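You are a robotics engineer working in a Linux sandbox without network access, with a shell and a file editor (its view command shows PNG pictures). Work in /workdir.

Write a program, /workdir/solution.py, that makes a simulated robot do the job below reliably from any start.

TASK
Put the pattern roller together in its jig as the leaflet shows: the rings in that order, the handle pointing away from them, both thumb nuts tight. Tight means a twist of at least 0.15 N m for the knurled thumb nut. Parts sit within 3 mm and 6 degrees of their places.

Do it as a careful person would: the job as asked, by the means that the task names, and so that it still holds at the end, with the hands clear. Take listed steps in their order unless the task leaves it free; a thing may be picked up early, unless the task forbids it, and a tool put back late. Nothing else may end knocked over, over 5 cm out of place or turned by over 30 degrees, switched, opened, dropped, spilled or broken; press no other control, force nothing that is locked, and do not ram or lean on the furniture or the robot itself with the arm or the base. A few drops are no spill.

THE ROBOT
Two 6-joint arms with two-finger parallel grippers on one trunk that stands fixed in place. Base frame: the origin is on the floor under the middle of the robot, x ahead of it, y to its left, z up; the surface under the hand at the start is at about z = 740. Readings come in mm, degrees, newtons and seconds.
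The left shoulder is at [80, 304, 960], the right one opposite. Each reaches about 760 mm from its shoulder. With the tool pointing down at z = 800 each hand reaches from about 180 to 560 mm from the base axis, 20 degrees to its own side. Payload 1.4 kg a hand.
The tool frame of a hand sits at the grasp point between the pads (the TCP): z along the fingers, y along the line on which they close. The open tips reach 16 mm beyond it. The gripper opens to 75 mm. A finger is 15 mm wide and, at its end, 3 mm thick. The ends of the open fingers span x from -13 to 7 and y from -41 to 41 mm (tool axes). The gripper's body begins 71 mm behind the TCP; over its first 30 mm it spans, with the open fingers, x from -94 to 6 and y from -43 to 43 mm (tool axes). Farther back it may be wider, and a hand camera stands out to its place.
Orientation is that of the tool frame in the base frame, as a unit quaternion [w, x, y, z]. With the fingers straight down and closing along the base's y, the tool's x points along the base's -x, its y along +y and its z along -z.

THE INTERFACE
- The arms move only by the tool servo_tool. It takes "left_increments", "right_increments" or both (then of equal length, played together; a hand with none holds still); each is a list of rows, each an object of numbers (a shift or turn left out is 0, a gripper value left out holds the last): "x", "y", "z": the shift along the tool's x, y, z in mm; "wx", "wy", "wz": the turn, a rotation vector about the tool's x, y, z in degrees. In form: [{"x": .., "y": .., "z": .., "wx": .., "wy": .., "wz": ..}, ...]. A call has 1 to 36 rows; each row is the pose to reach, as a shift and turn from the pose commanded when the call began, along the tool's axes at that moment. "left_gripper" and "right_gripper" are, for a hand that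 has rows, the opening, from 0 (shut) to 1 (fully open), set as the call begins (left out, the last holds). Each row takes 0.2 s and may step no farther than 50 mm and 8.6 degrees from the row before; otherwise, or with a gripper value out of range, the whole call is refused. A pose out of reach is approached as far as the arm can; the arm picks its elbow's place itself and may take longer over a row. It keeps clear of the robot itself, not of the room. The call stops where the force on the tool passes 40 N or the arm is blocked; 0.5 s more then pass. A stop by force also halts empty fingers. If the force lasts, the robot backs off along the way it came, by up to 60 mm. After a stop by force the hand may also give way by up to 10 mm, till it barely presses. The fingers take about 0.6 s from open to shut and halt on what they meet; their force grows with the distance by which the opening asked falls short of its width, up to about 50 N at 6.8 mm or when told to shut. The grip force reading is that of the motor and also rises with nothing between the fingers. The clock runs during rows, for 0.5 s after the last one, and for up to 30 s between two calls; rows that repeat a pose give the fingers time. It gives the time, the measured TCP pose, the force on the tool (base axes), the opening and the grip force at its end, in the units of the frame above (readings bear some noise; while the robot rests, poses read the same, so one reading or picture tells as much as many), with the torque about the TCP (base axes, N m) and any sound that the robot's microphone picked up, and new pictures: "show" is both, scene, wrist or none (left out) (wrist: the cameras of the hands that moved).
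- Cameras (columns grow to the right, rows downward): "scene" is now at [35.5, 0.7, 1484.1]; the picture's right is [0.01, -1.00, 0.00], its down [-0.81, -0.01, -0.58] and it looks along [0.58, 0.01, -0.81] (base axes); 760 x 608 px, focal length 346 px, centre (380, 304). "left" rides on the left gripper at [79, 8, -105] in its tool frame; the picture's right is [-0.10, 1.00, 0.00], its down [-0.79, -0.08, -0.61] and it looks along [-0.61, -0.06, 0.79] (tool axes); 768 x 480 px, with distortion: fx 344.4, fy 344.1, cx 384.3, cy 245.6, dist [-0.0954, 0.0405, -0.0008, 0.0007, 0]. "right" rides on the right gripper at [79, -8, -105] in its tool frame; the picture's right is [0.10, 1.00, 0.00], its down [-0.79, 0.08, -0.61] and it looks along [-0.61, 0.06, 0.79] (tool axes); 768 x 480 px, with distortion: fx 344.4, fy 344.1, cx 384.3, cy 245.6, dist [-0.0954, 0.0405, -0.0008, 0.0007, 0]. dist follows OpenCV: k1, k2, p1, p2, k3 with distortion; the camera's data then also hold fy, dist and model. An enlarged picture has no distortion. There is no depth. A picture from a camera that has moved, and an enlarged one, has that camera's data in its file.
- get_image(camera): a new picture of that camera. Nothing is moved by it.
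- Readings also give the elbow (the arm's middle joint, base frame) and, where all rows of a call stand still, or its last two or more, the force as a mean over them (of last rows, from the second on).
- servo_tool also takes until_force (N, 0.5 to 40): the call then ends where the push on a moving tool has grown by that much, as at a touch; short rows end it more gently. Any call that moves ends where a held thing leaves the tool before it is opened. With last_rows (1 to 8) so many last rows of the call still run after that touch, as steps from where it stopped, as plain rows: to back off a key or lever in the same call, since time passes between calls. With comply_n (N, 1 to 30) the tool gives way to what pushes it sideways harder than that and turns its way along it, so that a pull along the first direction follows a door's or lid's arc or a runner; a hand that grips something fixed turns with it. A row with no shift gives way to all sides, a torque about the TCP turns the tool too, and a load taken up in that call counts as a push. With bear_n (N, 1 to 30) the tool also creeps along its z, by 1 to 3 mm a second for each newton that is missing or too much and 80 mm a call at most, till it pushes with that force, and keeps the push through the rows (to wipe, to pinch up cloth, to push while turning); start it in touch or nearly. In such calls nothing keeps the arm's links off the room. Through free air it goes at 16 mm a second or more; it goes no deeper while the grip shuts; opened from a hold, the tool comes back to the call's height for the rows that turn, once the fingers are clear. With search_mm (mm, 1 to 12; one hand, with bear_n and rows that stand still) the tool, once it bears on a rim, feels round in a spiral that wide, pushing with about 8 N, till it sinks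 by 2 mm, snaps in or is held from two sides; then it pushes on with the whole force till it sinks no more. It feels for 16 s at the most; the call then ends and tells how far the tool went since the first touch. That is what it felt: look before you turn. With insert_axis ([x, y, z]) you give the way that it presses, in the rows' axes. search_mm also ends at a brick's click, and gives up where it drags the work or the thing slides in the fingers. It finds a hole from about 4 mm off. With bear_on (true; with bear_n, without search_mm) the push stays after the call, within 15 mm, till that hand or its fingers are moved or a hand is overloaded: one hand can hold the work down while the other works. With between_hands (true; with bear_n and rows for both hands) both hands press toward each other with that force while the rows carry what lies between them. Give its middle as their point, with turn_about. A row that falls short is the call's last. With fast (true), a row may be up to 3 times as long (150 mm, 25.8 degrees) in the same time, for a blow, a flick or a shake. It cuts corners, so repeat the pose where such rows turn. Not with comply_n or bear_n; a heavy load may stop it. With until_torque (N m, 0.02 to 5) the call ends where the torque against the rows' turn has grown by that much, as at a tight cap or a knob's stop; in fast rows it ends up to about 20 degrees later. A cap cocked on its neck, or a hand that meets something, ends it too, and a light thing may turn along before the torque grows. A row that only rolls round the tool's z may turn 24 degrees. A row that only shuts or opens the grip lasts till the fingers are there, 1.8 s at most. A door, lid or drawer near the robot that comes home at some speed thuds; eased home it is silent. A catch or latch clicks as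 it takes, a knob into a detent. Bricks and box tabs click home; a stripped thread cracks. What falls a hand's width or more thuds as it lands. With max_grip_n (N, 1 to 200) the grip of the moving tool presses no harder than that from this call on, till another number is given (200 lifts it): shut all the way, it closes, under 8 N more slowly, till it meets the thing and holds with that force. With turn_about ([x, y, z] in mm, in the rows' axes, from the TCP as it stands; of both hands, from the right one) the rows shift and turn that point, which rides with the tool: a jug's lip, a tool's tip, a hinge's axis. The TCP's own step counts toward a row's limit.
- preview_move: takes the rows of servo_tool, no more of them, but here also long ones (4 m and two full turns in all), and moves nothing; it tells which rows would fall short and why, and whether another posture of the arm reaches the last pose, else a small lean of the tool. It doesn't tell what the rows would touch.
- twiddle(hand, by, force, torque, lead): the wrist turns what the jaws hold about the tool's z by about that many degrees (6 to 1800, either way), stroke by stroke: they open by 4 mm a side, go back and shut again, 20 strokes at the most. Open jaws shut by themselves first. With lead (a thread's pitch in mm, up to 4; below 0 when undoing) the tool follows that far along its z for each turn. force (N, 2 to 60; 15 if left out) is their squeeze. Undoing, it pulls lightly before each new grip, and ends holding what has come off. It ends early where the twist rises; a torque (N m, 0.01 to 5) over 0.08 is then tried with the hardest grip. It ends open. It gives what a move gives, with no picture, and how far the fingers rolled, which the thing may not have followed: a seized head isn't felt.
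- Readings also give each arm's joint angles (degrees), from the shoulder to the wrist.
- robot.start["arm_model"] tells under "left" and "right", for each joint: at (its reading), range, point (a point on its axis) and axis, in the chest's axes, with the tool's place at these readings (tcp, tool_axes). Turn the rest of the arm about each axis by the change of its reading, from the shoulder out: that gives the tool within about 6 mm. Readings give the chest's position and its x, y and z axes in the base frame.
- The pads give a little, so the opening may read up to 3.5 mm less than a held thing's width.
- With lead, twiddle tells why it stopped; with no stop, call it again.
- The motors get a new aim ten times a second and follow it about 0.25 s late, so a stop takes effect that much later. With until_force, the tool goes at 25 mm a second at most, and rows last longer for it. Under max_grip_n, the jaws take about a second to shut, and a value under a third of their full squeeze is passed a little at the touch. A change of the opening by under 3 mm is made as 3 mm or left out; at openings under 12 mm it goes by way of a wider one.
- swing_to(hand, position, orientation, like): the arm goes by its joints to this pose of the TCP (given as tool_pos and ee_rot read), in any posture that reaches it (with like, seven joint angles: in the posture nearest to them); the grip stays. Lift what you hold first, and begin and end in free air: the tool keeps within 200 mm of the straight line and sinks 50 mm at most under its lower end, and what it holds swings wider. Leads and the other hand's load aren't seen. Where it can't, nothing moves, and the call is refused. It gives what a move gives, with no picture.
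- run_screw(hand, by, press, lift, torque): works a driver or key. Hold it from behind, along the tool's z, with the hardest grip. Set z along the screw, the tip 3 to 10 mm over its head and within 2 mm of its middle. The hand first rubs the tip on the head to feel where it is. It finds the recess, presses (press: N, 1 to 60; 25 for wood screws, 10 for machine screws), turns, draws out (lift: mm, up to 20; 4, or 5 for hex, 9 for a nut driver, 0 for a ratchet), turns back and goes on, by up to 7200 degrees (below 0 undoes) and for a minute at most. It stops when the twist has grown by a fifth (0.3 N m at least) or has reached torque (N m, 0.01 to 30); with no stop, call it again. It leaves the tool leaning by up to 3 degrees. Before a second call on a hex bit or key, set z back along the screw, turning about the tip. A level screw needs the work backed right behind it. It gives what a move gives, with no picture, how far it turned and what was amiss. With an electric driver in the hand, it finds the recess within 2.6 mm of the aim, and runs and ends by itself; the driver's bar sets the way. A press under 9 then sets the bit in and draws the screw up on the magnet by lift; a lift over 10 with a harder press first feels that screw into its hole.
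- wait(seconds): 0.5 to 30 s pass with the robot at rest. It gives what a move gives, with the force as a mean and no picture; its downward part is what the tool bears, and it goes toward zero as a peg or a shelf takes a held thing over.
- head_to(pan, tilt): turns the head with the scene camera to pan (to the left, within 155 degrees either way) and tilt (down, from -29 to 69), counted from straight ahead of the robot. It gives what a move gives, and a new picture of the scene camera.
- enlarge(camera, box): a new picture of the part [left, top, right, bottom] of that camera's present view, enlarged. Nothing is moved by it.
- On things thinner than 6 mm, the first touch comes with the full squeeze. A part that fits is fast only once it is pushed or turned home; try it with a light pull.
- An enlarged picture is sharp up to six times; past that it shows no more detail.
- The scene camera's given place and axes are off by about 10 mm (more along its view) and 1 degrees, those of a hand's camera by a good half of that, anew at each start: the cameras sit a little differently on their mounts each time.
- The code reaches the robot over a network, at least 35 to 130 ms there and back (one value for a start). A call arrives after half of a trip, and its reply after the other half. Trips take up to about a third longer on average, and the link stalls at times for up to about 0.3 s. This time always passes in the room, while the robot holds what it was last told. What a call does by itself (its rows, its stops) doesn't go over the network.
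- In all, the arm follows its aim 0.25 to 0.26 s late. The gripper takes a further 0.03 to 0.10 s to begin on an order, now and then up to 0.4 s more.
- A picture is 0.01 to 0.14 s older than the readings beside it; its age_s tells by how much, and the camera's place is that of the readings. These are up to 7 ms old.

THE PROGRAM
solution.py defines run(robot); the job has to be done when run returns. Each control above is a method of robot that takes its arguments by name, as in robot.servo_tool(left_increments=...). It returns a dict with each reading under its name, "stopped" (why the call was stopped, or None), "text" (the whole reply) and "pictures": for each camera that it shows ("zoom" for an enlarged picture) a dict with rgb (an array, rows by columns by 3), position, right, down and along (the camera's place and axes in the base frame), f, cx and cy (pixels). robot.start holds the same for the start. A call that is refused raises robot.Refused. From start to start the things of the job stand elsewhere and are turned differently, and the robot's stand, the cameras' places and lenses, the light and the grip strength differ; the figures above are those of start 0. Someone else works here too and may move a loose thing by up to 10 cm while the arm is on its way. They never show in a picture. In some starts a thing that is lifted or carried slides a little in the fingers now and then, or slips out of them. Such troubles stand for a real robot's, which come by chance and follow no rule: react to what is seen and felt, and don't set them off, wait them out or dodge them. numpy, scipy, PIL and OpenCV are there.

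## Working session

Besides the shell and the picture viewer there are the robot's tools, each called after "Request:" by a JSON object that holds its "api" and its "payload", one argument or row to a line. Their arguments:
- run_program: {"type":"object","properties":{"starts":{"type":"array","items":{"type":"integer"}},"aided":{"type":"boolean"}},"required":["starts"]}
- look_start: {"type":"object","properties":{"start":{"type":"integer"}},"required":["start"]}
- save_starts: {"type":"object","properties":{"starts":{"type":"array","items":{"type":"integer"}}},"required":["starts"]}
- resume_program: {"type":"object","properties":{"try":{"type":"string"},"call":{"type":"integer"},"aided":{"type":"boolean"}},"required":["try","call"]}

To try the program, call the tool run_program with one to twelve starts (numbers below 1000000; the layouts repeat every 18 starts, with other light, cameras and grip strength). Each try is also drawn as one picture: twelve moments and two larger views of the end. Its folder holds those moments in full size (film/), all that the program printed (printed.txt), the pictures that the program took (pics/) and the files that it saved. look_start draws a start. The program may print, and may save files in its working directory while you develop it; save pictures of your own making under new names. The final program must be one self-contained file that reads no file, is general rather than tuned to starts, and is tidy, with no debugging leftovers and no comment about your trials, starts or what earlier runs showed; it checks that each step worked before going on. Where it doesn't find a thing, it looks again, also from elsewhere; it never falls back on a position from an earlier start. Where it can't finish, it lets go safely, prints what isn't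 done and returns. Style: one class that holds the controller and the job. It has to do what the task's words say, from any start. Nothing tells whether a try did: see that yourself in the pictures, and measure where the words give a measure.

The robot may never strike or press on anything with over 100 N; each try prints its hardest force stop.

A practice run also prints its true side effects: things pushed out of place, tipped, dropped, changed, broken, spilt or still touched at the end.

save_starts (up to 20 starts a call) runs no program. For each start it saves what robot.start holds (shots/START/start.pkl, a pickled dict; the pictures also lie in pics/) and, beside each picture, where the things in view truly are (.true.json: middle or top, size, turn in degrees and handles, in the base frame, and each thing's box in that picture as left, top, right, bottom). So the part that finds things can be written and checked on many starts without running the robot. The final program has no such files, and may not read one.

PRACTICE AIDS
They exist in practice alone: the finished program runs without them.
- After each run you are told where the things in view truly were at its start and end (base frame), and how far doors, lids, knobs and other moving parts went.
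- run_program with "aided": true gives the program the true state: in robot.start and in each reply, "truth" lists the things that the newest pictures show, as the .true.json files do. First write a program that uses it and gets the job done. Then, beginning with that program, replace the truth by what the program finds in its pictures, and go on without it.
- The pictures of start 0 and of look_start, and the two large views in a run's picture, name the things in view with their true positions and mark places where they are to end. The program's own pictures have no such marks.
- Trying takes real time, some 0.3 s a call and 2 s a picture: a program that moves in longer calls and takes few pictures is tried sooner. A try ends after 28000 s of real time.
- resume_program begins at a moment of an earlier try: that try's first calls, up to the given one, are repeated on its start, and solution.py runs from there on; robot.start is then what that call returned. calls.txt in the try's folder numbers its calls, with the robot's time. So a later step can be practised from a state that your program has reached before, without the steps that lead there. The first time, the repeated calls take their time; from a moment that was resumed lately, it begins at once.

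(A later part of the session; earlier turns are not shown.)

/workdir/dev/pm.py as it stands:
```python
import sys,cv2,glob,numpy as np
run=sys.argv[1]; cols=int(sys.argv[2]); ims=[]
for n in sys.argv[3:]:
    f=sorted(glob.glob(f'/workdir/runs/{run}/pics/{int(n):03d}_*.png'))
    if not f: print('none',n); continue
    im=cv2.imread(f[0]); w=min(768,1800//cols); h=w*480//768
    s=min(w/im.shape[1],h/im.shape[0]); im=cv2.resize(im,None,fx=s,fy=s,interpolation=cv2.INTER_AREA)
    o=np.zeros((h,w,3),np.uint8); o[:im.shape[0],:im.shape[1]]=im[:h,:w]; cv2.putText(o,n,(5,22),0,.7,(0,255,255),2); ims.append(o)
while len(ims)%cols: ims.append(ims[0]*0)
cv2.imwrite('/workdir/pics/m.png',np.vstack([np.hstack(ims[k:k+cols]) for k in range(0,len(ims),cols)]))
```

Request:
{"api": "run_program", "payload": {
  "starts": [104,73,75,77]
}}

```text
start 104: the program ran to its end; ended at 1157 s after 907 calls; force stops 0; side effects: none; picture: runs/059_start104/film.png
truly, at the start (base frame, mm): white bush middle [476.0, 144.0, 756.0], turned 34.0 degrees; teal pattern ring middle [357.0, 432.0, 760.0], turned 30.0 degrees; yellow pattern ring middle [241.0, 143.0, 760.0], turned 178.0 degrees; pink pattern ring middle [468.0, 280.0, 760.0], turned 37.0 degrees; pink pattern ring middle [237.0, 49.0, 760.0], turned 174.0 degrees; teal pattern ring middle [480.0, 384.0, 760.0], turned 124.0 degrees; yellow pattern ring middle [229.0, 290.0, 758.0], turned 78.0 degrees; white bush middle [326.0, 138.0, 756.0], turned 89.0 degrees; black sleeve middle [284.0, -202.0, 774.0], turned -146.0 degrees; black sleeve middle [300.0, -81.0, 774.0], turned -142.0 degrees; wooden handle middle [410.0, -131.0, 764.0], turned -93.0 degrees; side plate middle [350.0, -130.0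, 761.0], turned -87.0 degrees; knurled thumb nut middle [304.0, 51.0, 759.0], turned -117.0 degrees; knurled thumb nut middle [290.0, -2.0, 759.0], turned -111.0 degrees; roller frame middle [420.0, 90.0, 823.0], turned -90.0 degrees; roller project board middle [385.0, 70.0, 753.0], turned -90.0 degrees
truly, at the end (base frame, mm): white bush middle [420.0, 115.0, 868.0], turned 15.0 degrees; teal pattern ring middle [420.0, 115.0, 840.0], turned -59.0 degrees; yellow pattern ring middle [420.0, 115.0, 792.0], turned 178.0 degrees; pink pattern ring middle [419.0, 115.0, 808.0], turned -49.0 degrees; pink pattern ring middle [420.0, 115.0, 824.0], turned 174.0 degrees; teal pattern ring middle [420.0, 115.0, 776.0], turned 38.0 degrees; yellow pattern ring middle [420.0, 115.0, 856.0], turned -164.0 degrees; white bush middle [419.0, 115.0, 764.0], turned -5.0 degrees; black sleeve middle [420.0, 65.0, 782.0], turned -178.0 degrees; black sleeve middle [420.0, 66.0, 850.0], turned -86.0 degrees; wooden handle middle [421.0, 14.0, 816.0], turned -89.0 degrees; side plate middle [420.0, 90.0, 877.0], turned -90.0 degrees; knurled thumb nut middle [420.0, 115.0, 888.0], turned 134.0 degrees; knurled thumb nut middle [420.0, 65.0, 888.0], turned -103.0 degrees; teal t-shirt middle [579.0, -446.0, 772.0], its own corners (two of the hem, then the upper outer ends) [[491.0, -453.0, 742.0], [564.0, -441.0, 741.0], [624.0, -544.0, 741.0], [520.0, -370.0, 741.0]], the middle of its top edge [666.0, -469.0, 742.0], 21% lying open; roller frame middle [420.0, 90.0, 823.0], turned -89.0 degrees
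Step 1, bush: it is not where it was
The roller is put together and both nuts are tight.

start 73: the program ran to its end; ended at 1366 s after 1065 calls; force stops 0; side effects: none; picture: runs/059_start73/film.png
truly, at the start (base frame, mm): white bush middle [469.0, 100.0, 756.0], turned 20.0 degrees; teal pattern ring middle [326.0, 278.0, 756.0], turned -107.0 degrees; yellow pattern ring middle [354.0, 24.0, 760.0], turned -10.0 degrees; pink pattern ring middle [460.0, 241.0, 760.0], turned -61.0 degrees; pink pattern ring middle [612.0, 118.0, 760.0], turned -93.0 degrees; teal pattern ring middle [568.0, 367.0, 760.0], turned 51.0 degrees; yellow pattern ring middle [316.0, 187.0, 754.0], turned 7.0 degrees; white bush middle [390.0, -115.0, 756.0], turned 57.0 degrees; black sleeve middle [326.0, -147.0, 762.0], turned 111.0 degrees; black sleeve middle [447.0, -270.0, 774.0], turned 129.0 degrees; wooden handle middle [565.0, -306.0, 764.0], turned -147.0 degrees; side plate middle [450.0, -180.0, 761.0], turned -87.0 degrees; knurled thumb nut middle [667.0, -219.0, 747.0], turned 11.0 degrees; knurled thumb nut middle [447.0, 35.0, 759.0], turned 80.0 degrees; roller frame middle [520.0, 40.0, 823.0], turned -90.0 degrees; roller project board middle [485.0, 20.0, 753.0], turned -90.0 degrees
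truly, at the end (base frame, mm): white bush middle [521.0, 65.0, 868.0], turned -21.0 degrees; teal pattern ring middle [521.0, 65.0, 840.0], turned 179.0 degrees; yellow pattern ring middle [520.0, 65.0, 792.0], turned -81.0 degrees; pink pattern ring middle [520.0, 65.0, 808.0], turned -122.0 degrees; pink pattern ring middle [521.0, 65.0, 824.0], turned -64.0 degrees; teal pattern ring middle [520.0, 65.0, 776.0], turned -31.0 degrees; yellow pattern ring middle [521.0, 65.0, 856.0], turned 47.0 degrees; white bush middle [520.0, 65.0, 764.0], turned -16.0 degrees; black sleeve middle [519.0, 15.0, 782.0], turned -141.0 degrees; black sleeve middle [520.0, 15.0, 850.0], turned 161.0 degrees; wooden handle middle [519.0, -36.0, 816.0], turned -91.0 degrees; side plate middle [520.0, 40.0, 877.0], turned -91.0 degrees; knurled thumb nut middle [520.0, 15.0, 888.0], turned -17.0 degrees; knurled thumb nut middle [520.0, 65.0, 888.0], turned -12.0 degrees
Step 4, yellow ring: it is not where it was
The roller is put together and both nuts are tight.

start 75: the program ran to its end; ended at 1166 s after 944 calls; force stops 0; side effects: none; picture: runs/059_start75/film.png
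truly, at the start (base frame, mm): white bush middle [441.0, 29.0, 756.0], turned -75.0 degrees; teal pattern ring middle [254.0, 181.0, 760.0], turned 116.0 degrees; yellow pattern ring middle [495.0, 71.0, 760.0], turned -155.0 degrees; pink pattern ring middle [408.0, 127.0, 760.0], turned -95.0 degrees; pink pattern ring middle [341.0, 11.0, 760.0], turned 104.0 degrees; teal pattern ring middle [528.0, 217.0, 760.0], turned -21.0 degrees; yellow pattern ring middle [216.0, 91.0, 754.0], turned -34.0 degrees; white bush middle [463.0, -57.0, 756.0], turned 107.0 degrees; black sleeve middle [454.0, -304.0, 774.0], turned -48.0 degrees; black sleeve middle [451.0, -345.0, 774.0], turned 144.0 degrees; wooden handle middle [491.0, -420.0, 764.0], turned 33.0 degrees; side plate middle [350.0, -280.0, 761.0], turned -87.0 degrees; knurled thumb nut middle [527.0, -184.0, 759.0], turned -56.0 degrees; knurled thumb nut middle [342.0, -202.0, 759.0], turned -131.0 degrees; roller frame middle [420.0, -60.0, 823.0], turned -90.0 degrees; roller project board middle [385.0, -80.0, 753.0], turned -90.0 degrees
truly, at the end (base frame, mm): white bush middle [420.0, -35.0, 764.0], turned -15.0 degrees; teal pattern ring middle [420.0, -35.0, 776.0], turned 118.0 degrees; yellow pattern ring middle [420.0, -35.0, 792.0], turned 118.0 degrees; pink pattern ring middle [420.0, -35.0, 808.0], turned -164.0 degrees; pink pattern ring middle [420.0, -35.0, 824.0], turned 16.0 degrees; teal pattern ring middle [420.0, -35.0, 840.0], turned -89.0 degrees; yellow pattern ring middle [420.0, -34.0, 856.0], turned 138.0 degrees; white bush middle [420.0, -35.0, 868.0], turned -100.0 degrees; black sleeve middle [421.0, -85.0, 782.0], turned -130.0 degrees; black sleeve middle [420.0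, -84.0, 850.0], turned 133.0 degrees; wooden handle middle [421.0, -136.0, 816.0], turned -89.0 degrees; side plate middle [420.0, -60.0, 877.0], turned -90.0 degrees; knurled thumb nut middle [420.0, -85.0, 888.0], turned -160.0 degrees; knurled thumb nut middle [420.0, -35.0, 888.0], turned -159.0 degrees; spotted cloth middle [582.0, 421.0, 755.0], its own corners [[718.0, 491.0, 741.0], [503.0, 501.0, 741.0], [455.0, 343.0, 741.0], [698.0, 354.0, 742.0]], 38% lying open; teal t-shirt middle [579.0, -596.0, 772.0], its own corners (two of the hem, then the upper outer ends) [[492.0, -603.0, 742.0], [564.0, -591.0, 741.0], [624.0, -694.0, 741.0], [520.0, -520.0, 741.0]], the middle of its top edge [666.0, -619.0, 742.0], 21% lying open
The roller is put together and both nuts are tight.

start 77: the program ran to its end; ended at 1193 s after 886 calls; force stops 0; side effects: none; picture: runs/059_start77/film.png
truly, at the start (base frame, mm): white bush middle [307.0, 98.0, 756.0], turned -147.0 degrees; teal pattern ring middle [520.0, 287.0, 760.0], turned -128.0 degrees; yellow pattern ring middle [463.0, 127.0, 760.0], turned 38.0 degrees; pink pattern ring middle [477.0, 198.0, 760.0], turned 76.0 degrees; pink pattern ring middle [241.0, 139.0, 760.0], turned -16.0 degrees; teal pattern ring middle [282.0, 356.0, 760.0], turned -131.0 degrees; yellow pattern ring middle [277.0, 226.0, 760.0], turned -40.0 degrees; white bush middle [362.0, 28.0, 756.0], turned 169.0 degrees; black sleeve middle [264.0, -154.0, 774.0], turned -9.0 degrees; black sleeve middle [450.0, -327.0, 774.0], turned 103.0 degrees; wooden handle middle [410.0, -181.0, 764.0], turned -93.0 degrees; side plate middle [350.0, -180.0, 761.0], turned -87.0 degrees; knurled thumb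 nut middle [476.0, -11.0, 759.0], turned -126.0 degrees; knurled thumb nut middle [481.0, -69.0, 759.0], turned -68.0 degrees; roller frame middle [420.0, 40.0, 823.0], turned -90.0 degrees; roller project board middle [385.0, 20.0, 753.0], turned -90.0 degrees
truly, at the end (base frame, mm): white bush middle [419.0, 65.0, 764.0], turned 84.0 degrees; teal pattern ring middle [420.0, 65.0, 776.0], turned 143.0 degrees; yellow pattern ring middle [420.0, 65.0, 856.0], turned -51.0 degrees; pink pattern ring middle [420.0, 65.0, 824.0], turned -15.0 degrees; pink pattern ring middle [420.0, 65.0, 808.0], turned -25.0 degrees; teal pattern ring middle [420.0, 65.0, 840.0], turned -169.0 degrees; yellow pattern ring middle [419.0, 65.0, 792.0], turned 161.0 degrees; white bush middle [420.0, 65.0, 868.0], turned 129.0 degrees; black sleeve middle [420.0, 15.0, 782.0], turned 65.0 degrees; black sleeve middle [420.0, 15.0, 850.0], turned 131.0 degrees; wooden handle middle [421.0, -36.0, 816.0], turned -89.0 degrees; side plate middle [420.0, 40.0, 877.0], turned -90.0 degrees; knurled thumb nut middle [420.0, 15.0, 888.0], turned -166.0 degrees; knurled thumb nut middle [420.0, 65.0, 888.0], turned -75.0 degrees; teal t-shirt middle [579.0, -496.0, 772.0], its own corners (two of the hem, then the upper outer ends) [[491.0, -504.0, 742.0], [564.0, -491.0, 741.0], [624.0, -594.0, 741.0], [520.0, -420.0, 741.0]], the middle of its top edge [666.0, -519.0, 742.0], 21% lying open; spotted cloth middle [582.0, 521.0, 755.0], its own corners [[718.0, 591.0, 741.0], [503.0, 601.0, 741.0], [455.0, 443.0, 741.0], [698.0, 453.0, 742.0]], 38% lying open
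The roller is put together and both nuts are tight.
```

View /workdir/runs/059_start104/film.png

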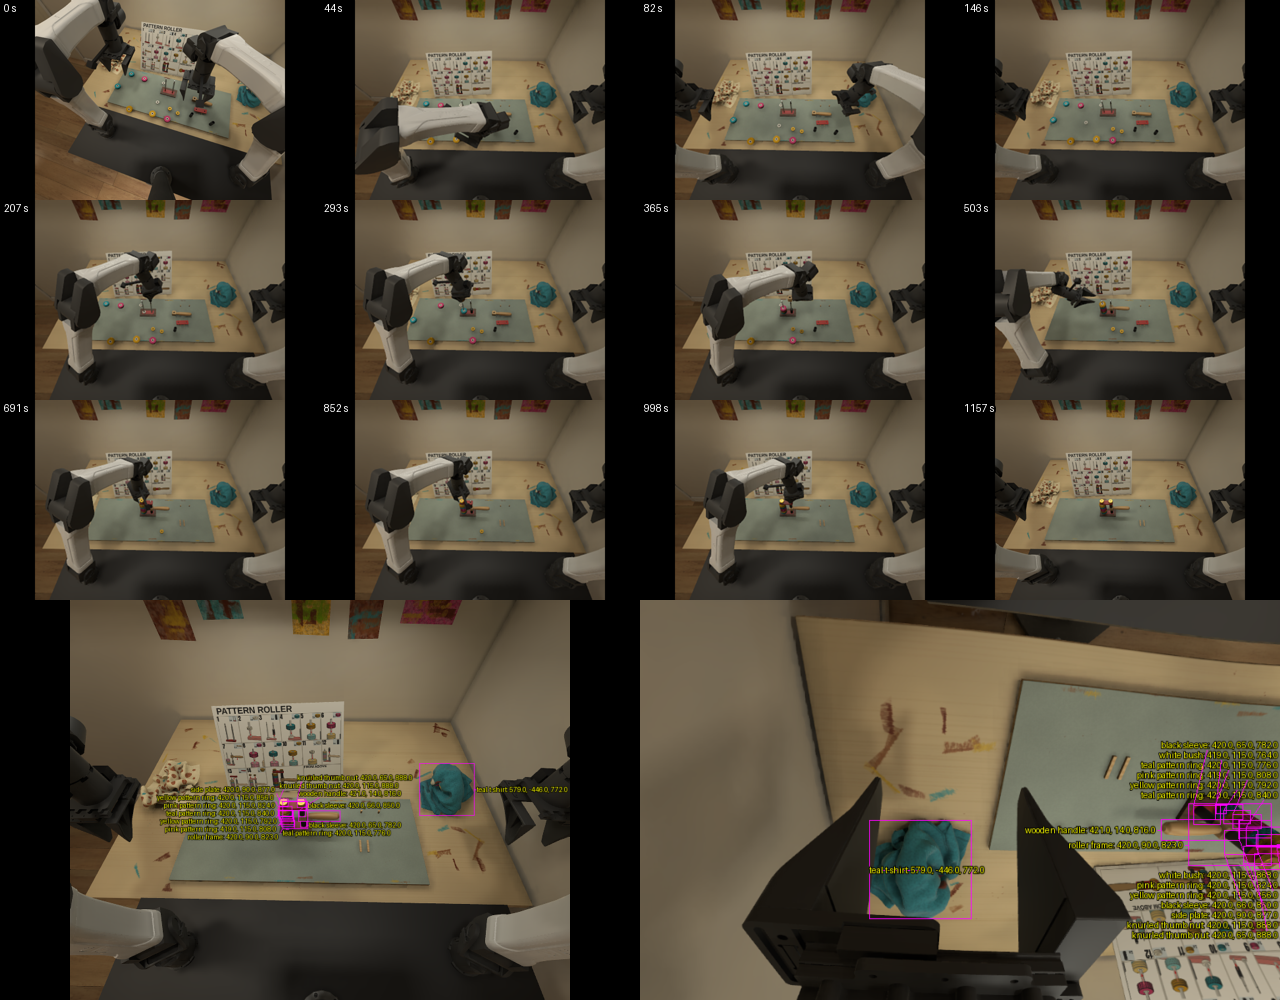

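Request:
{"api": "run_program", "payload": {
  "starts": [79,83,84]
}}

```text
start 79: the program ran to its end; ended at 1329 s after 1042 calls; force stops 0; side effects: none; picture: runs/060_start79/film.png
truly, at the start (base frame, mm): white bush middle [336.0, 51.0, 756.0], turned -164.0 degrees; teal pattern ring middle [477.0, 314.0, 760.0], turned -19.0 degrees; yellow pattern ring middle [604.0, 58.0, 760.0], turned 163.0 degrees; pink pattern ring middle [546.0, 125.0, 760.0], turned 77.0 degrees; pink pattern ring middle [450.0, 110.0, 760.0], turned -90.0 degrees; teal pattern ring middle [555.0, 323.0, 760.0], turned -73.0 degrees; yellow pattern ring middle [376.0, 153.0, 760.0], turned -82.0 degrees; white bush middle [535.0, -108.0, 756.0], turned 166.0 degrees; black sleeve middle [402.0, -290.0, 774.0], turned -66.0 degrees; wooden handle middle [572.0, -204.0, 764.0], turned 5.0 degrees; side plate middle [450.0, -230.0, 761.0], turned -87.0 degrees; knurled thumb nut middle [369.0, -33.0, 759.0], turned -77.0 degrees; knurled thumb nut middle [584.0, -126.0, 759.0], turned -39.0 degrees; roller project board middle [485.0, -30.0, 753.0], turned -90.0 degrees; roller frame middle [520.0, -10.0, 823.0], turned -90.0 degrees
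truly, at the end (base frame, mm): white bush middle [520.0, 16.0, 764.0], turned 156.0 degrees; teal pattern ring middle [520.0, 16.0, 776.0], turned -97.0 degrees; yellow pattern ring middle [520.0, 16.0, 792.0], turned 136.0 degrees; pink pattern ring middle [520.0, 15.0, 808.0], turned 7.0 degrees; pink pattern ring middle [520.0, 15.0, 824.0], turned -28.0 degrees; teal pattern ring middle [519.0, 15.0, 840.0], turned -162.0 degrees; yellow pattern ring middle [520.0, 15.0, 856.0], turned -145.0 degrees; white bush middle [520.0, 15.0, 868.0], turned 110.0 degrees; black sleeve middle [521.0, -35.0, 782.0], turned -53.0 degrees; black sleeve middle [520.0, -34.0, 850.0], turned 91.0 degrees; wooden handle middle [521.0, -85.0, 816.0], turned -89.0 degrees; side plate middle [520.0, -9.0, 877.0], turned -90.0 degrees; knurled thumb nut middle [520.0, 15.0, 888.0], turned -155.0 degrees; knurled thumb nut middle [520.0, -35.0, 888.0], turned -150.0 degrees
The roller is put together and both nuts are tight.

start 83: the program ran to its end; ended at 1372 s after 1148 calls; force stops 0; side effects: none; picture: runs/060_start83/film.png
truly, at the start (base frame, mm): white bush middle [588.0, 149.0, 756.0], turned -172.0 degrees; teal pattern ring middle [340.0, 310.0, 760.0], turned 121.0 degrees; yellow pattern ring middle [350.0, 81.0, 760.0], turned -49.0 degrees; pink pattern ring middle [553.0, 239.0, 760.0], turned -19.0 degrees; pink pattern ring middle [345.0, 166.0, 760.0], turned -106.0 degrees; teal pattern ring middle [622.0, 260.0, 760.0], turned 41.0 degrees; yellow pattern ring middle [423.0, 231.0, 760.0], turned -135.0 degrees; white bush middle [419.0, 75.0, 756.0], turned -90.0 degrees; black sleeve middle [604.0, -284.0, 774.0],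 turned 138.0 degrees; black sleeve middle [319.0, -159.0, 762.0], turned 155.0 degrees; wooden handle middle [510.0, -181.0, 764.0], turned -93.0 degrees; side plate middle [450.0, -180.0, 761.0], turned -87.0 degrees; knurled thumb nut middle [531.0, -43.0, 759.0], turned 34.0 degrees; knurled thumb nut middle [477.0, 1.0, 759.0], turned -86.0 degrees; roller frame middle [520.0, 40.0, 823.0], turned -90.0 degrees; roller project board middle [485.0, 20.0, 753.0], turned -90.0 degrees
truly, at the end (base frame, mm): white bush middle [520.0, 65.0, 868.0], turned 137.0 degrees; teal pattern ring middle [520.0, 65.0, 840.0], turned 61.0 degrees; yellow pattern ring middle [520.0, 65.0, 856.0], turned -107.0 degrees; pink pattern ring middle [520.0, 65.0, 808.0], turned 1.0 degrees; pink pattern ring middle [520.0, 65.0, 824.0], turned -166.0 degrees; teal pattern ring middle [521.0, 65.0, 776.0], turned -38.0 degrees; yellow pattern ring middle [521.0, 65.0, 792.0], turned 145.0 degrees; white bush middle [521.0, 65.0, 764.0], turned -159.0 degrees; black sleeve middle [520.0, 16.0, 850.0], turned 175.0 degrees; black sleeve middle [520.0, 15.0, 782.0], turned -82.0 degrees; wooden handle middle [520.0, -36.0, 816.0], turned -90.0 degrees; side plate middle [520.0, 40.0, 877.0], turned -91.0 degrees; knurled thumb nut middle [520.0, 65.0, 888.0], turned 46.0 degrees; knurled thumb nut middle [520.0, 15.0, 888.0], turned 155.0 degrees
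Step 6, handle: it is not where it was
The roller is put together and both nuts are tight.

start 84: the program ran to its end; ended at 1369 s after 1115 calls; force stops 0; side effects: none; picture: runs/060_start84/film.png
truly, at the start (base frame, mm): white bush middle [607.0, 92.0, 756.0], turned -57.0 degrees; teal pattern ring middle [380.0, 391.0, 760.0], turned 22.0 degrees; yellow pattern ring middle [337.0, 29.0, 760.0], turned 9.0 degrees; pink pattern ring middle [503.0, 181.0, 760.0], turned 119.0 degrees; pink pattern ring middle [455.0, 111.0, 760.0], turned -13.0 degrees; teal pattern ring middle [465.0, 316.0, 760.0], turned 104.0 degrees; yellow pattern ring middle [378.0, 188.0, 760.0], turned -166.0 degrees; white bush middle [613.0, -81.0, 756.0], turned -8.0 degrees; black sleeve middle [554.0, -265.0, 774.0], turned -116.0 degrees; black sleeve middle [603.0, -255.0, 774.0], turned -172.0 degrees; wooden handle middle [530.0, -319.0, 764.0], turned -173.0 degrees; side plate middle [450.0, -180.0, 761.0], turned -87.0 degrees; knurled thumb nut middle [472.0, -63.0, 759.0], turned -49.0 degrees; knurled thumb nut middle [563.0, -22.0, 759.0], turned 143.0 degrees; roller frame middle [520.0, 40.0, 823.0], turned -90.0 degrees; roller project board middle [485.0, 20.0, 753.0], turned -90.0 degrees
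truly, at the end (base frame, mm): white bush middle [520.0, 65.0, 764.0], turned -99.0 degrees; teal pattern ring middle [521.0, 65.0, 840.0], turned -43.0 degrees; yellow pattern ring middle [520.0, 65.0, 856.0], turned -46.0 degrees; pink pattern ring middle [520.0, 65.0, 824.0], turned 68.0 degrees; pink pattern ring middle [520.0, 65.0, 808.0], turned -84.0 degrees; teal pattern ring middle [520.0, 65.0, 776.0], turned 24.0 degrees; yellow pattern ring middle [521.0, 65.0, 792.0], turned 124.0 degrees; white bush middle [520.0, 65.0, 868.0], turned 18.0 degrees; black sleeve middle [521.0, 14.0, 782.0], turned -139.0 degrees; black sleeve middle [520.0, 15.0, 850.0], turned -163.0 degrees; wooden handle middle [520.0, -36.0, 816.0], turned -90.0 degrees; side plate middle [520.0, 39.0, 877.0], turned -90.0 degrees; knurled thumb nut middle [520.0, 15.0, 888.0], turned -139.0 degrees; knurled thumb nut middle [520.0, 65.0, 888.0], turned 75.0 degrees
The roller is put together and both nuts are tight.
```

Request:
{"api": "run_program", "payload": {
  "starts": [85,90,117]
}}

```text
start 85: the program ran to its end; ended at 1285 s after 990 calls; force stops 0; side effects: none; picture: runs/061_start85/film.png
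truly, at the start (base frame, mm): white bush middle [402.0, 162.0, 756.0], turned 17.0 degrees; teal pattern ring middle [459.0, 438.0, 760.0], turned -20.0 degrees; yellow pattern ring middle [537.0, 174.0, 760.0], turned 79.0 degrees; pink pattern ring middle [447.0, 245.0, 760.0], turned -4.0 degrees; pink pattern ring middle [551.0, 251.0, 760.0], turned -167.0 degrees; teal pattern ring middle [543.0, 377.0, 760.0], turned -30.0 degrees; yellow pattern ring middle [307.0, 244.0, 760.0], turned -130.0 degrees; white bush middle [393.0, 114.0, 756.0], turned -114.0 degrees; black sleeve middle [465.0, -255.0, 774.0], turned -57.0 degrees; black sleeve middle [557.0, -279.0, 774.0], turned 140.0 degrees; wooden handle middle [469.0, -154.0, 764.0], turned -78.0 degrees; side plate middle [400.0, -130.0, 761.0], turned -87.0 degrees; knurled thumb nut middle [374.0, -24.0, 759.0], turned 137.0 degrees; knurled thumb nut middle [506.0, -31.0, 759.0], turned 85.0 degrees; roller frame middle [470.0, 90.0, 823.0], turned -90.0 degrees; roller project board middle [435.0, 70.0, 753.0], turned -90.0 degrees
truly, at the end (base frame, mm): white bush middle [470.0, 115.0, 868.0], turned -74.0 degrees; teal pattern ring middle [470.0, 115.0, 840.0], turned -109.0 degrees; yellow pattern ring middle [470.0, 115.0, 856.0], turned -13.0 degrees; pink pattern ring middle [470.0, 115.0, 808.0], turned -86.0 degrees; pink pattern ring middle [470.0, 115.0, 824.0], turned 123.0 degrees; teal pattern ring middle [471.0, 115.0, 776.0], turned -110.0 degrees; yellow pattern ring middle [470.0, 115.0, 792.0], turned 110.0 degrees; white bush middle [470.0, 115.0, 764.0], turned 156.0 degrees; black sleeve middle [470.0, 65.0, 782.0], turned -56.0 degrees; black sleeve middle [470.0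, 65.0, 850.0], turned 160.0 degrees; wooden handle middle [470.0, 14.0, 816.0], turned -90.0 degrees; side plate middle [470.0, 90.0, 877.0], turned -90.0 degrees; knurled thumb nut middle [470.0, 115.0, 888.0], turned 55.0 degrees; knurled thumb nut middle [470.0, 65.0, 888.0], turned 52.0 degrees
Step 4, yellow ring: it is not where it was
The roller is put together and both nuts are tight.

start 90: the program ran to its end; ended at 1302 s after 1034 calls; force stops 0; side effects: none; picture: runs/061_start90/film.png
truly, at the start (base frame, mm): white bush middle [335.0, 240.0, 756.0], turned -90.0 degrees; teal pattern ring middle [554.0, 357.0, 760.0], turned 101.0 degrees; yellow pattern ring middle [467.0, 230.0, 760.0], turned -115.0 degrees; pink pattern ring middle [328.0, 321.0, 760.0], turned -123.0 degrees; pink pattern ring middle [390.0, 245.0, 760.0], turned 171.0 degrees; yellow pattern ring middle [395.0, 340.0, 760.0], turned -90.0 degrees; white bush middle [556.0, 156.0, 756.0], turned -52.0 degrees; black sleeve middle [394.0, -157.0, 774.0], turned -148.0 degrees; black sleeve middle [503.0, -193.0, 774.0], turned 90.0 degrees; wooden handle middle [306.0, -98.0, 764.0], turned 158.0 degrees; side plate middle [400.0, -80.0, 761.0], turned -87.0 degrees; knurled thumb nut middle [313.0, 169.0, 759.0], turned -179.0 degrees; knurled thumb nut middle [379.0, 50.0, 759.0], turned -16.0 degrees; teal t-shirt middle [629.0, -396.0, 772.0], its own corners (two of the hem, then the upper outer ends) [[541.0, -404.0, 742.0], [614.0, -391.0, 741.0], [674.0, -494.0, 741.0], [570.0, -320.0, 741.0]], the middle of its top edge [716.0, -419.0, 742.0], 21% lying open; roller frame middle [470.0, 140.0, 823.0], turned -90.0 degrees; roller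 project board middle [435.0, 120.0, 753.0], turned -90.0 degrees
truly, at the end (base frame, mm): white bush middle [470.0, 165.0, 764.0], turned 178.0 degrees; teal pattern ring middle [470.0, 164.0, 776.0], turned 19.0 degrees; yellow pattern ring middle [471.0, 165.0, 856.0], turned -106.0 degrees; pink pattern ring middle [470.0, 165.0, 824.0], turned 174.0 degrees; pink pattern ring middle [470.0, 165.0, 808.0], turned 99.0 degrees; teal pattern ring middle [471.0, 165.0, 840.0], turned 111.0 degrees; yellow pattern ring middle [470.0, 164.0, 792.0], turned -171.0 degrees; white bush middle [471.0, 165.0, 868.0], turned -36.0 degrees; black sleeve middle [470.0, 115.0, 782.0], turned -117.0 degrees; black sleeve middle [470.0, 115.0, 850.0], turned 137.0 degrees; wooden handle middle [469.0, 63.0, 816.0], turned -90.0 degrees; side plate middle [470.0, 139.0, 877.0], turned -91.0 degrees; knurled thumb nut middle [470.0, 165.0, 888.0], turned 110.0 degrees; knurled thumb nut middle [470.0, 115.0, 888.0], turned -95.0 degrees; roller frame middle [470.0, 140.0, 823.0], turned -91.0 degrees
Step 6, handle: the right hand can't get to its place
The roller is put together and both nuts are tight.

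start 117: the program ran to its end; ended at 1602 s after 1267 calls; force stops 0; side effects: none; picture: runs/061_start117/film.png
truly, at the start (base frame, mm): white bush middle [559.0, 215.0, 756.0], turned 131.0 degrees; teal pattern ring middle [507.0, 436.0, 760.0], turned -73.0 degrees; yellow pattern ring middle [511.0, 149.0, 760.0], turned -90.0 degrees; pink pattern ring middle [577.0, 277.0, 760.0], turned 85.0 degrees; pink pattern ring middle [619.0, 207.0, 760.0], turned -128.0 degrees; teal pattern ring middle [420.0, 431.0, 760.0], turned 139.0 degrees; yellow pattern ring middle [439.0, 283.0, 760.0], turned 53.0 degrees; white bush middle [622.0, 77.0, 756.0], turned 31.0 degrees; black sleeve middle [438.0, -138.0, 774.0], turned -144.0 degrees; black sleeve middle [429.0, -90.0, 774.0], turned -49.0 degrees; wooden handle middle [358.0, -119.0, 752.0], turned -92.0 degrees; side plate middle [500.0, -130.0, 761.0], turned -87.0 degrees; knurled thumb nut middle [562.0, -67.0, 759.0], turned 77.0 degrees; knurled thumb nut middle [663.0, -61.0, 759.0], turned -117.0 degrees; roller frame middle [570.0, 90.0, 823.0], turned -90.0 degrees; roller project board middle [535.0, 70.0, 753.0], turned -90.0 degrees
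truly, at the end (base frame, mm): white bush middle [569.0, 116.0, 764.0], turned 122.0 degrees; teal pattern ring middle [570.0, 116.0, 776.0], turned -136.0 degrees; yellow pattern ring middle [570.0, 115.0, 856.0], turned -90.0 degrees; pink pattern ring middle [570.0, 115.0, 824.0], turned 55.0 degrees; pink pattern ring middle [570.0, 115.0, 808.0], turned -178.0 degrees; teal pattern ring middle [570.0, 115.0, 840.0], turned 108.0 degrees; yellow pattern ring middle [570.0, 115.0, 792.0], turned 3.0 degrees; white bush middle [570.0, 115.0, 868.0], turned 57.0 degrees; black sleeve middle [570.0, 66.0, 850.0], turned -85.0 degrees; black sleeve middle [570.0, 65.0, 782.0], turned -31.0 degrees; wooden handle middle [570.0, 14.0, 816.0], turned -89.0 degrees; side plate middle [570.0, 91.0, 877.0], turned -90.0 degrees; knurled thumb nut middle [570.0, 115.0, 888.0], turned 28.0 degrees; knurled thumb nut middle [570.0, 65.0, 888.0], turned -164.0 degrees
Making room: it is not where it was
Step 6, handle: it doesn't sit in the fingers as it should
Step 10, bush: it is not where it was
The roller is put together and both nuts are tight.
```

```bash
cd /workdir && for r in 061_start117 061_start90; do echo $r; ls runs/$r/pics | grep 'scene.png' | tr '\n' ' '; grep -n head_to runs/$r/calls.txt | tr '\n' ';'; echo; done; ls runs/061_start117/pics | grep png | cut -c1-3 | tr '\n' ' ' | cut -c1-1400
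```

```text
061_start117
000_scene.png 005_scene.png 112_scene.png 537_scene.png 681_scene.png 5:5 6.0 s head_to;94:94 126.7 s head_to;493:493 550.5 s head_to;633:633 684.4 s head_to;
061_start90
000_scene.png 006_scene.png 340_scene.png 5:5 6.8 s head_to;304:304 338.6 s head_to;
000 000 000 005 006 007 008 009 010 011 012 013 018 019 023 027 031 034 044 052 053 058 062 072 082 085 096 097 099 102 102 104 104 106 106 107 109 109 109 109 110 110 111 111 112 112 112 112 112 112 112 113 113 113 114 114 114 115 116 117 117 117 118 119 119 119 120 122 122 124 124 126 127 127 127 129 129 130 130 130 131 131 132 132 132 132 139 146 147 152 159 164 165 170 178 179 182 190 194 195 197 199 201 203 206 208 210 212 214 216 218 221 224 229 230 233 238 242 243 245 247 249 252 254 256 258 260 262 264 266 268 272 278 279 281 287 289 291 295 296 298 300 303 305 307 309 311 313 315 317 319 322 324 327 332 333 335 338 341 343 347 348 350 352 354 356 358 360 362 364 367 369 371 373 375 378 385 386 390 393 395 397 401 402 404 406 408 411 413 415 417 419 421 423 425 427 429 432 438 439 442 447 451 452 454 456 459 461 463 465 467 469 471 473 475 477 479 481 483 485 488 491 498 499 502 508 512 513 515 517 519 521 523 525 527 529 531 537 538 539 540 541 542 543 544 545 550 551 553 556 558 560 564 565 567 569 571 574 576 578 580 583 588 589 591 595 597 599 603 604 607 609 611 613 615 617 619 621 623 626 631 632 635 640 643 645 649 650 652 654 656 658 660 662 664 666 669 676 677 681 682 683 684 685 686 687 688 689 694 695 697 704 708 709 711 713 715 717 719 721 724 726 728 730 732 734 736 738 740 742 744 746 748 750 752 755 763 764 767 774 778 779 781 783 785 787 789 791 793 795 
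```

```bash
cd /workdir && python dev/pm.py 061_start117 4 513 517 519 521 523 525 527 529 531 537 541 550 && cp pics/m.png pics/m117.png; ls runs/061_start90/pics | grep png | cut -c1-3 | awk '$1>310 && $1<365' | tr '\n' ' '
```

```text
312 314 316 318 320 322 325 333 334 336 340 341 342 343 344 345 346 347 348 354 355 357 361 
```

View /workdir/pics/m117.png

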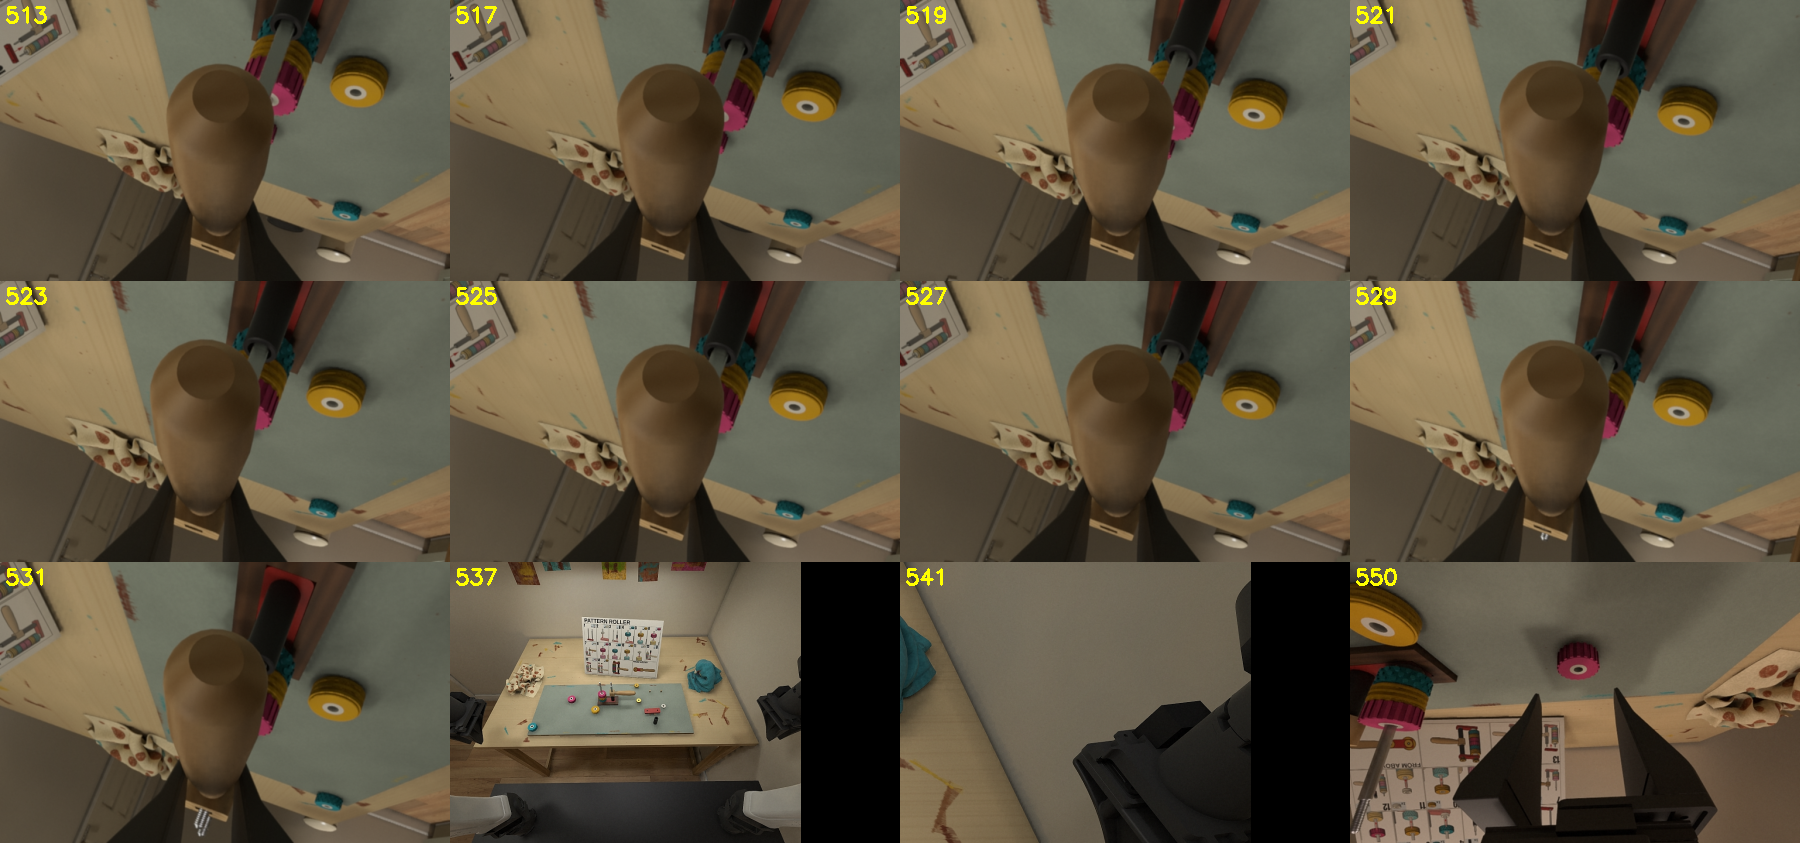

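```bash
cd /workdir && python dev/pm.py 061_start90 4 333 334 336 340 354 355 357 361; sed -n 290,306p runs/061_start90/calls.txt | tr '\n' ';'; cmp solution.py final_v12.py && echo same
```

```text
290 317.4 s enlarge;291 320.5 s servo_tool;292 320.9 s preview_move;293 324.5 s servo_tool;294 324.8 s preview_move;295 328.9 s servo_tool;296 329.0 s preview_move;297 329.1 s enlarge;298 329.4 s enlarge;299 331.4 s servo_tool;300 331.5 s enlarge;301 332.6 s servo_tool;302 333.0 s preview_move;303 337.4 s servo_tool;304 338.6 s head_to;305 338.7 s enlarge;306 338.9 s enlarge;same
```

View /workdir/pics/m.png

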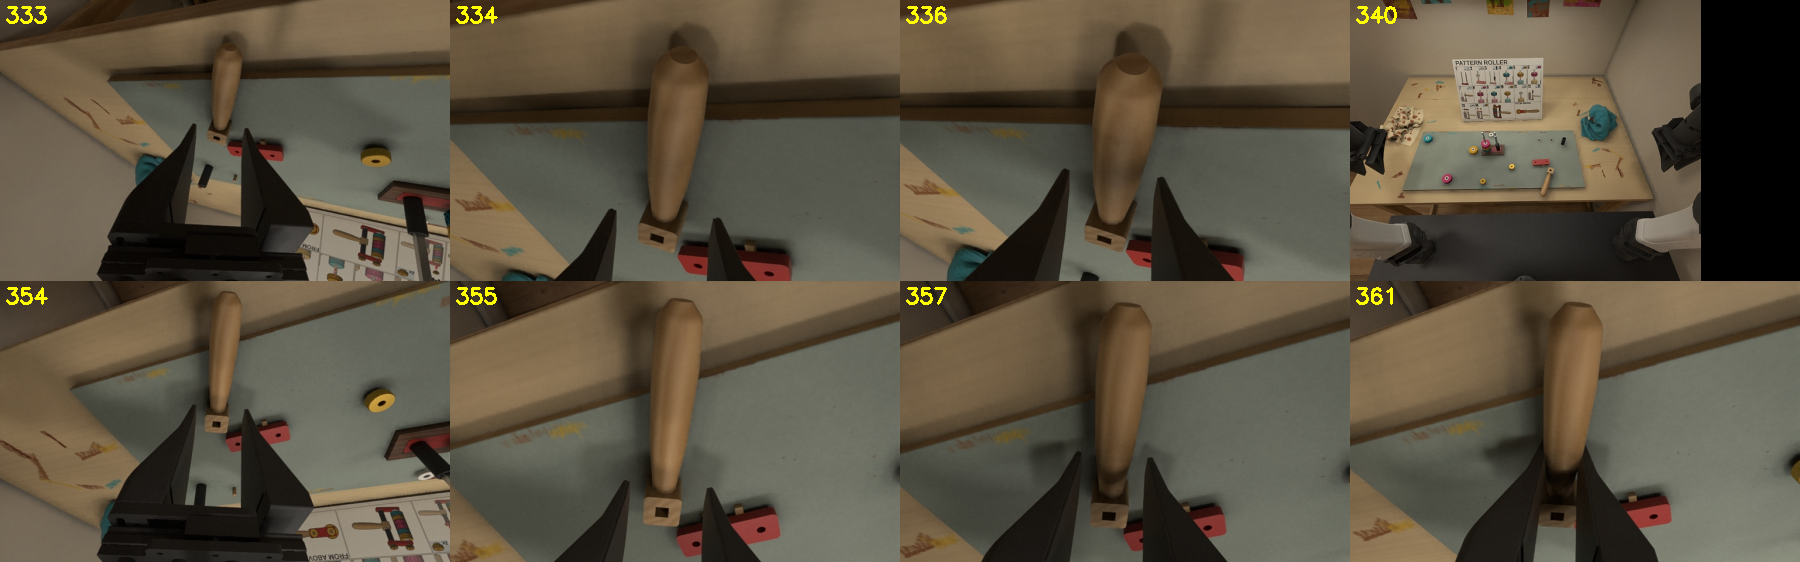

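Request:
{"api": "run_program", "payload": {
  "starts": [74,76,78,80]
}}

```text
start 74: the program ran to its end; ended at 1332 s after 1037 calls; force stops 0; side effects: none; picture: runs/062_start74/film.png
truly, at the start (base frame, mm): white bush middle [347.0, 44.0, 756.0], turned -63.0 degrees; teal pattern ring middle [405.0, 297.0, 760.0], turned -84.0 degrees; yellow pattern ring middle [564.0, 84.0, 760.0], turned 172.0 degrees; pink pattern ring middle [418.0, 172.0, 760.0], turned -50.0 degrees; pink pattern ring middle [417.0, 94.0, 760.0], turned -95.0 degrees; teal pattern ring middle [515.0, 320.0, 760.0], turned 144.0 degrees; yellow pattern ring middle [318.0, 169.0, 760.0], turned 36.0 degrees; white bush middle [563.0, -19.0, 756.0], turned 143.0 degrees; black sleeve middle [398.0, -314.0, 774.0], turned -41.0 degrees; black sleeve middle [349.0, -236.0, 774.0], turned 29.0 degrees; wooden handle middle [508.0, -204.0, 764.0], turned -120.0 degrees; side plate middle [400.0, -230.0, 761.0], turned -87.0 degrees; knurled thumb nut middle [427.0, -105.0, 759.0], turned 40.0 degrees; knurled thumb nut middle [487.0, -87.0, 759.0], turned -4.0 degrees; roller frame middle [470.0, -10.0, 823.0], turned -90.0 degrees; roller project board middle [435.0, -30.0, 753.0], turned -90.0 degrees
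truly, at the end (base frame, mm): white bush middle [470.0, 15.0, 764.0], turned 180.0 degrees; teal pattern ring middle [470.0, 15.0, 776.0], turned -166.0 degrees; yellow pattern ring middle [470.0, 15.0, 792.0], turned 102.0 degrees; pink pattern ring middle [470.0, 15.0, 824.0], turned -128.0 degrees; pink pattern ring middle [470.0, 15.0, 808.0], turned -175.0 degrees; teal pattern ring middle [470.0, 15.0, 840.0], turned 54.0 degrees; yellow pattern ring middle [470.0, 15.0, 856.0], turned -54.0 degrees; white bush middle [470.0, 15.0, 868.0], turned 124.0 degrees; black sleeve middle [470.0, -35.0, 850.0], turned -50.0 degrees; black sleeve middle [470.0, -36.0, 782.0], turned 44.0 degrees; wooden handle middle [471.0, -86.0, 816.0], turned -90.0 degrees; side plate middle [470.0, -10.0, 877.0], turned -90.0 degrees; knurled thumb nut middle [470.0, -35.0, 888.0], turned -76.0 degrees; knurled thumb nut middle [470.0, 15.0, 888.0], turned -131.0 degrees
The roller is put together and both nuts are tight.

start 76: the program ran to its end; ended at 1255 s after 1038 calls; force stops 0; side effects: none; picture: runs/062_start76/film.png
truly, at the start (base frame, mm): white bush middle [513.0, 175.0, 756.0], turned -178.0 degrees; teal pattern ring middle [382.0, 357.0, 760.0], turned -18.0 degrees; yellow pattern ring middle [353.0, 68.0, 760.0], turned -35.0 degrees; pink pattern ring middle [503.0, 289.0, 760.0], turned -132.0 degrees; pink pattern ring middle [617.0, 220.0, 760.0], turned 78.0 degrees; teal pattern ring middle [588.0, 363.0, 760.0], turned -84.0 degrees; yellow pattern ring middle [349.0, 267.0, 760.0], turned 179.0 degrees; white bush middle [599.0, 46.0, 756.0], turned 137.0 degrees; black sleeve middle [600.0, -280.0, 774.0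], turned 124.0 degrees; black sleeve middle [456.0, -198.0, 774.0], turned -114.0 degrees; wooden handle middle [510.0, -131.0, 764.0], turned -93.0 degrees; side plate middle [450.0, -130.0, 761.0], turned -87.0 degrees; knurled thumb nut middle [571.0, -45.0, 759.0], turned -35.0 degrees; knurled thumb nut middle [625.0, -87.0, 759.0], turned -143.0 degrees; roller frame middle [520.0, 90.0, 823.0], turned -90.0 degrees; roller project board middle [485.0, 70.0, 753.0], turned -90.0 degrees
truly, at the end (base frame, mm): white bush middle [520.0, 115.0, 764.0], turned 178.0 degrees; teal pattern ring middle [520.0, 115.0, 840.0], turned -78.0 degrees; yellow pattern ring middle [520.0, 115.0, 856.0], turned -96.0 degrees; pink pattern ring middle [520.0, 115.0, 808.0], turned 167.0 degrees; pink pattern ring middle [520.0, 115.0, 824.0], turned 6.0 degrees; teal pattern ring middle [520.0, 115.0, 776.0], turned -163.0 degrees; yellow pattern ring middle [519.0, 115.0, 792.0], turned 109.0 degrees; white bush middle [520.0, 115.0, 868.0], turned -53.0 degrees; black sleeve middle [520.0, 65.0, 850.0], turned 141.0 degrees; black sleeve middle [520.0, 64.0, 782.0], turned -84.0 degrees; wooden handle middle [521.0, 14.0, 816.0], turned -89.0 degrees; side plate middle [520.0, 90.0, 877.0], turned -90.0 degrees; knurled thumb nut middle [520.0, 65.0, 888.0], turned -130.0 degrees; knurled thumb nut middle [520.0, 115.0, 888.0], turned -132.0 degrees
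The roller is put together and both nuts are tight.

start 78: the program ran to its end; ended at 1154 s after 895 calls; force stops 0; side effects: none; picture: runs/062_start78/film.png
truly, at the start (base frame, mm): white bush middle [299.0, 207.0, 756.0], turned -161.0 degrees; teal pattern ring middle [346.0, 445.0, 760.0], turned 115.0 degrees; yellow pattern ring middle [392.0, 244.0, 760.0], turned 66.0 degrees; pink pattern ring middle [304.0, 350.0, 760.0], turned 66.0 degrees; pink pattern ring middle [567.0, 198.0, 760.0], turned -142.0 degrees; teal pattern ring middle [537.0, 481.0, 760.0], turned 25.0 degrees; yellow pattern ring middle [435.0, 322.0, 760.0], turned -167.0 degrees; white bush middle [378.0, 168.0, 756.0], turned 59.0 degrees; black sleeve middle [541.0, -216.0, 774.0], turned -51.0 degrees; black sleeve middle [462.0, -213.0, 774.0], turned -121.0 degrees; wooden handle middle [460.0, -81.0, 764.0], turned -93.0 degrees; side plate middle [400.0, -80.0, 761.0], turned -87.0 degrees; knurled thumb nut middle [371.0, 79.0, 759.0], turned 158.0 degrees; knurled thumb nut middle [572.0, -79.0, 759.0], turned -96.0 degrees; roller frame middle [470.0, 140.0, 823.0], turned -90.0 degrees; roller project board middle [435.0, 120.0, 753.0], turned -90.0 degrees
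truly, at the end (base frame, mm): white bush middle [470.0, 165.0, 868.0], turned 115.0 degrees; teal pattern ring middle [470.0, 164.0, 776.0], turned 35.0 degrees; yellow pattern ring middle [470.0, 165.0, 856.0], turned -15.0 degrees; pink pattern ring middle [470.0, 165.0, 824.0], turned -24.0 degrees; pink pattern ring middle [470.0, 165.0, 808.0], turned -142.0 degrees; teal pattern ring middle [470.0, 165.0, 840.0], turned -63.0 degrees; yellow pattern ring middle [470.0, 165.0, 792.0], turned 113.0 degrees; white bush middle [470.0, 165.0, 764.0], turned -29.0 degrees; black sleeve middle [470.0, 115.0, 850.0], turned -20.0 degrees; black sleeve middle [470.0, 115.0, 782.0], turned -119.0 degrees; wooden handle middle [471.0, 64.0, 816.0], turned -89.0 degrees; side plate middle [470.0, 140.0, 877.0], turned -90.0 degrees; knurled thumb nut middle [470.0, 165.0, 888.0], turned 72.0 degrees; knurled thumb nut middle [470.0, 115.0, 888.0], turned -97.0 degrees; roller frame middle [470.0, 140.0, 823.0], turned -89.0 degrees; roller project board middle [435.0, 120.0, 753.0], turned -90.0 degrees
The roller is put together and both nuts are tight.

start 80: the program ran to its end; ended at 1212 s after 950 calls; force stops 0; side effects: none; picture: runs/062_start80/film.png
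truly, at the start (base frame, mm): white bush middle [461.0, 165.0, 756.0], turned 72.0 degrees; teal pattern ring middle [363.0, 411.0, 756.0], turned 51.0 degrees; yellow pattern ring middle [559.0, 190.0, 760.0], turned 53.0 degrees; pink pattern ring middle [466.0, 228.0, 760.0], turned -166.0 degrees; pink pattern ring middle [521.0, 107.0, 760.0], turned -2.0 degrees; teal pattern ring middle [459.0, 383.0, 760.0], turned 168.0 degrees; yellow pattern ring middle [278.0, 213.0, 757.0], turned 60.0 degrees; white bush middle [504.0, -38.0, 756.0], turned -153.0 degrees; black sleeve middle [315.0, -235.0, 774.0], turned 92.0 degrees; black sleeve middle [540.0, -146.0, 774.0], turned 84.0 degrees; wooden handle middle [479.0, -258.0, 764.0], turned 58.0 degrees; side plate middle [400.0, -180.0, 761.0], turned -87.0 degrees; knurled thumb nut middle [537.0, -104.0, 759.0], turned 68.0 degrees; knurled thumb nut middle [325.0, 13.0, 759.0], turned -92.0 degrees; roller frame middle [470.0, 40.0, 823.0], turned -90.0 degrees; roller project board middle [435.0, 20.0, 753.0], turned -90.0 degrees
truly, at the end (base frame, mm): white bush middle [470.0, 65.0, 764.0], turned -17.0 degrees; teal pattern ring middle [471.0, 65.0, 840.0], turned -65.0 degrees; yellow pattern ring middle [470.0, 65.0, 792.0], turned -27.0 degrees; pink pattern ring middle [470.0, 65.0, 808.0], turned 122.0 degrees; pink pattern ring middle [470.0, 65.0, 824.0], turned 9.0 degrees; teal pattern ring middle [471.0, 65.0, 776.0], turned 48.0 degrees; yellow pattern ring middle [471.0, 65.0, 856.0], turned -86.0 degrees; white bush middle [471.0, 65.0, 868.0], turned 113.0 degrees; black sleeve middle [470.0, 15.0, 850.0], turned 64.0 degrees; black sleeve middle [470.0, 15.0, 782.0], turned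 47.0 degrees; wooden handle middle [471.0, -36.0, 816.0], turned -90.0 degrees; side plate middle [470.0, 40.0, 877.0], turned -89.0 degrees; knurled thumb nut middle [470.0, 15.0, 888.0], turned 49.0 degrees; knurled thumb nut middle [470.0, 65.0, 888.0], turned -171.0 degrees
The roller is put together and both nuts are tight.
```

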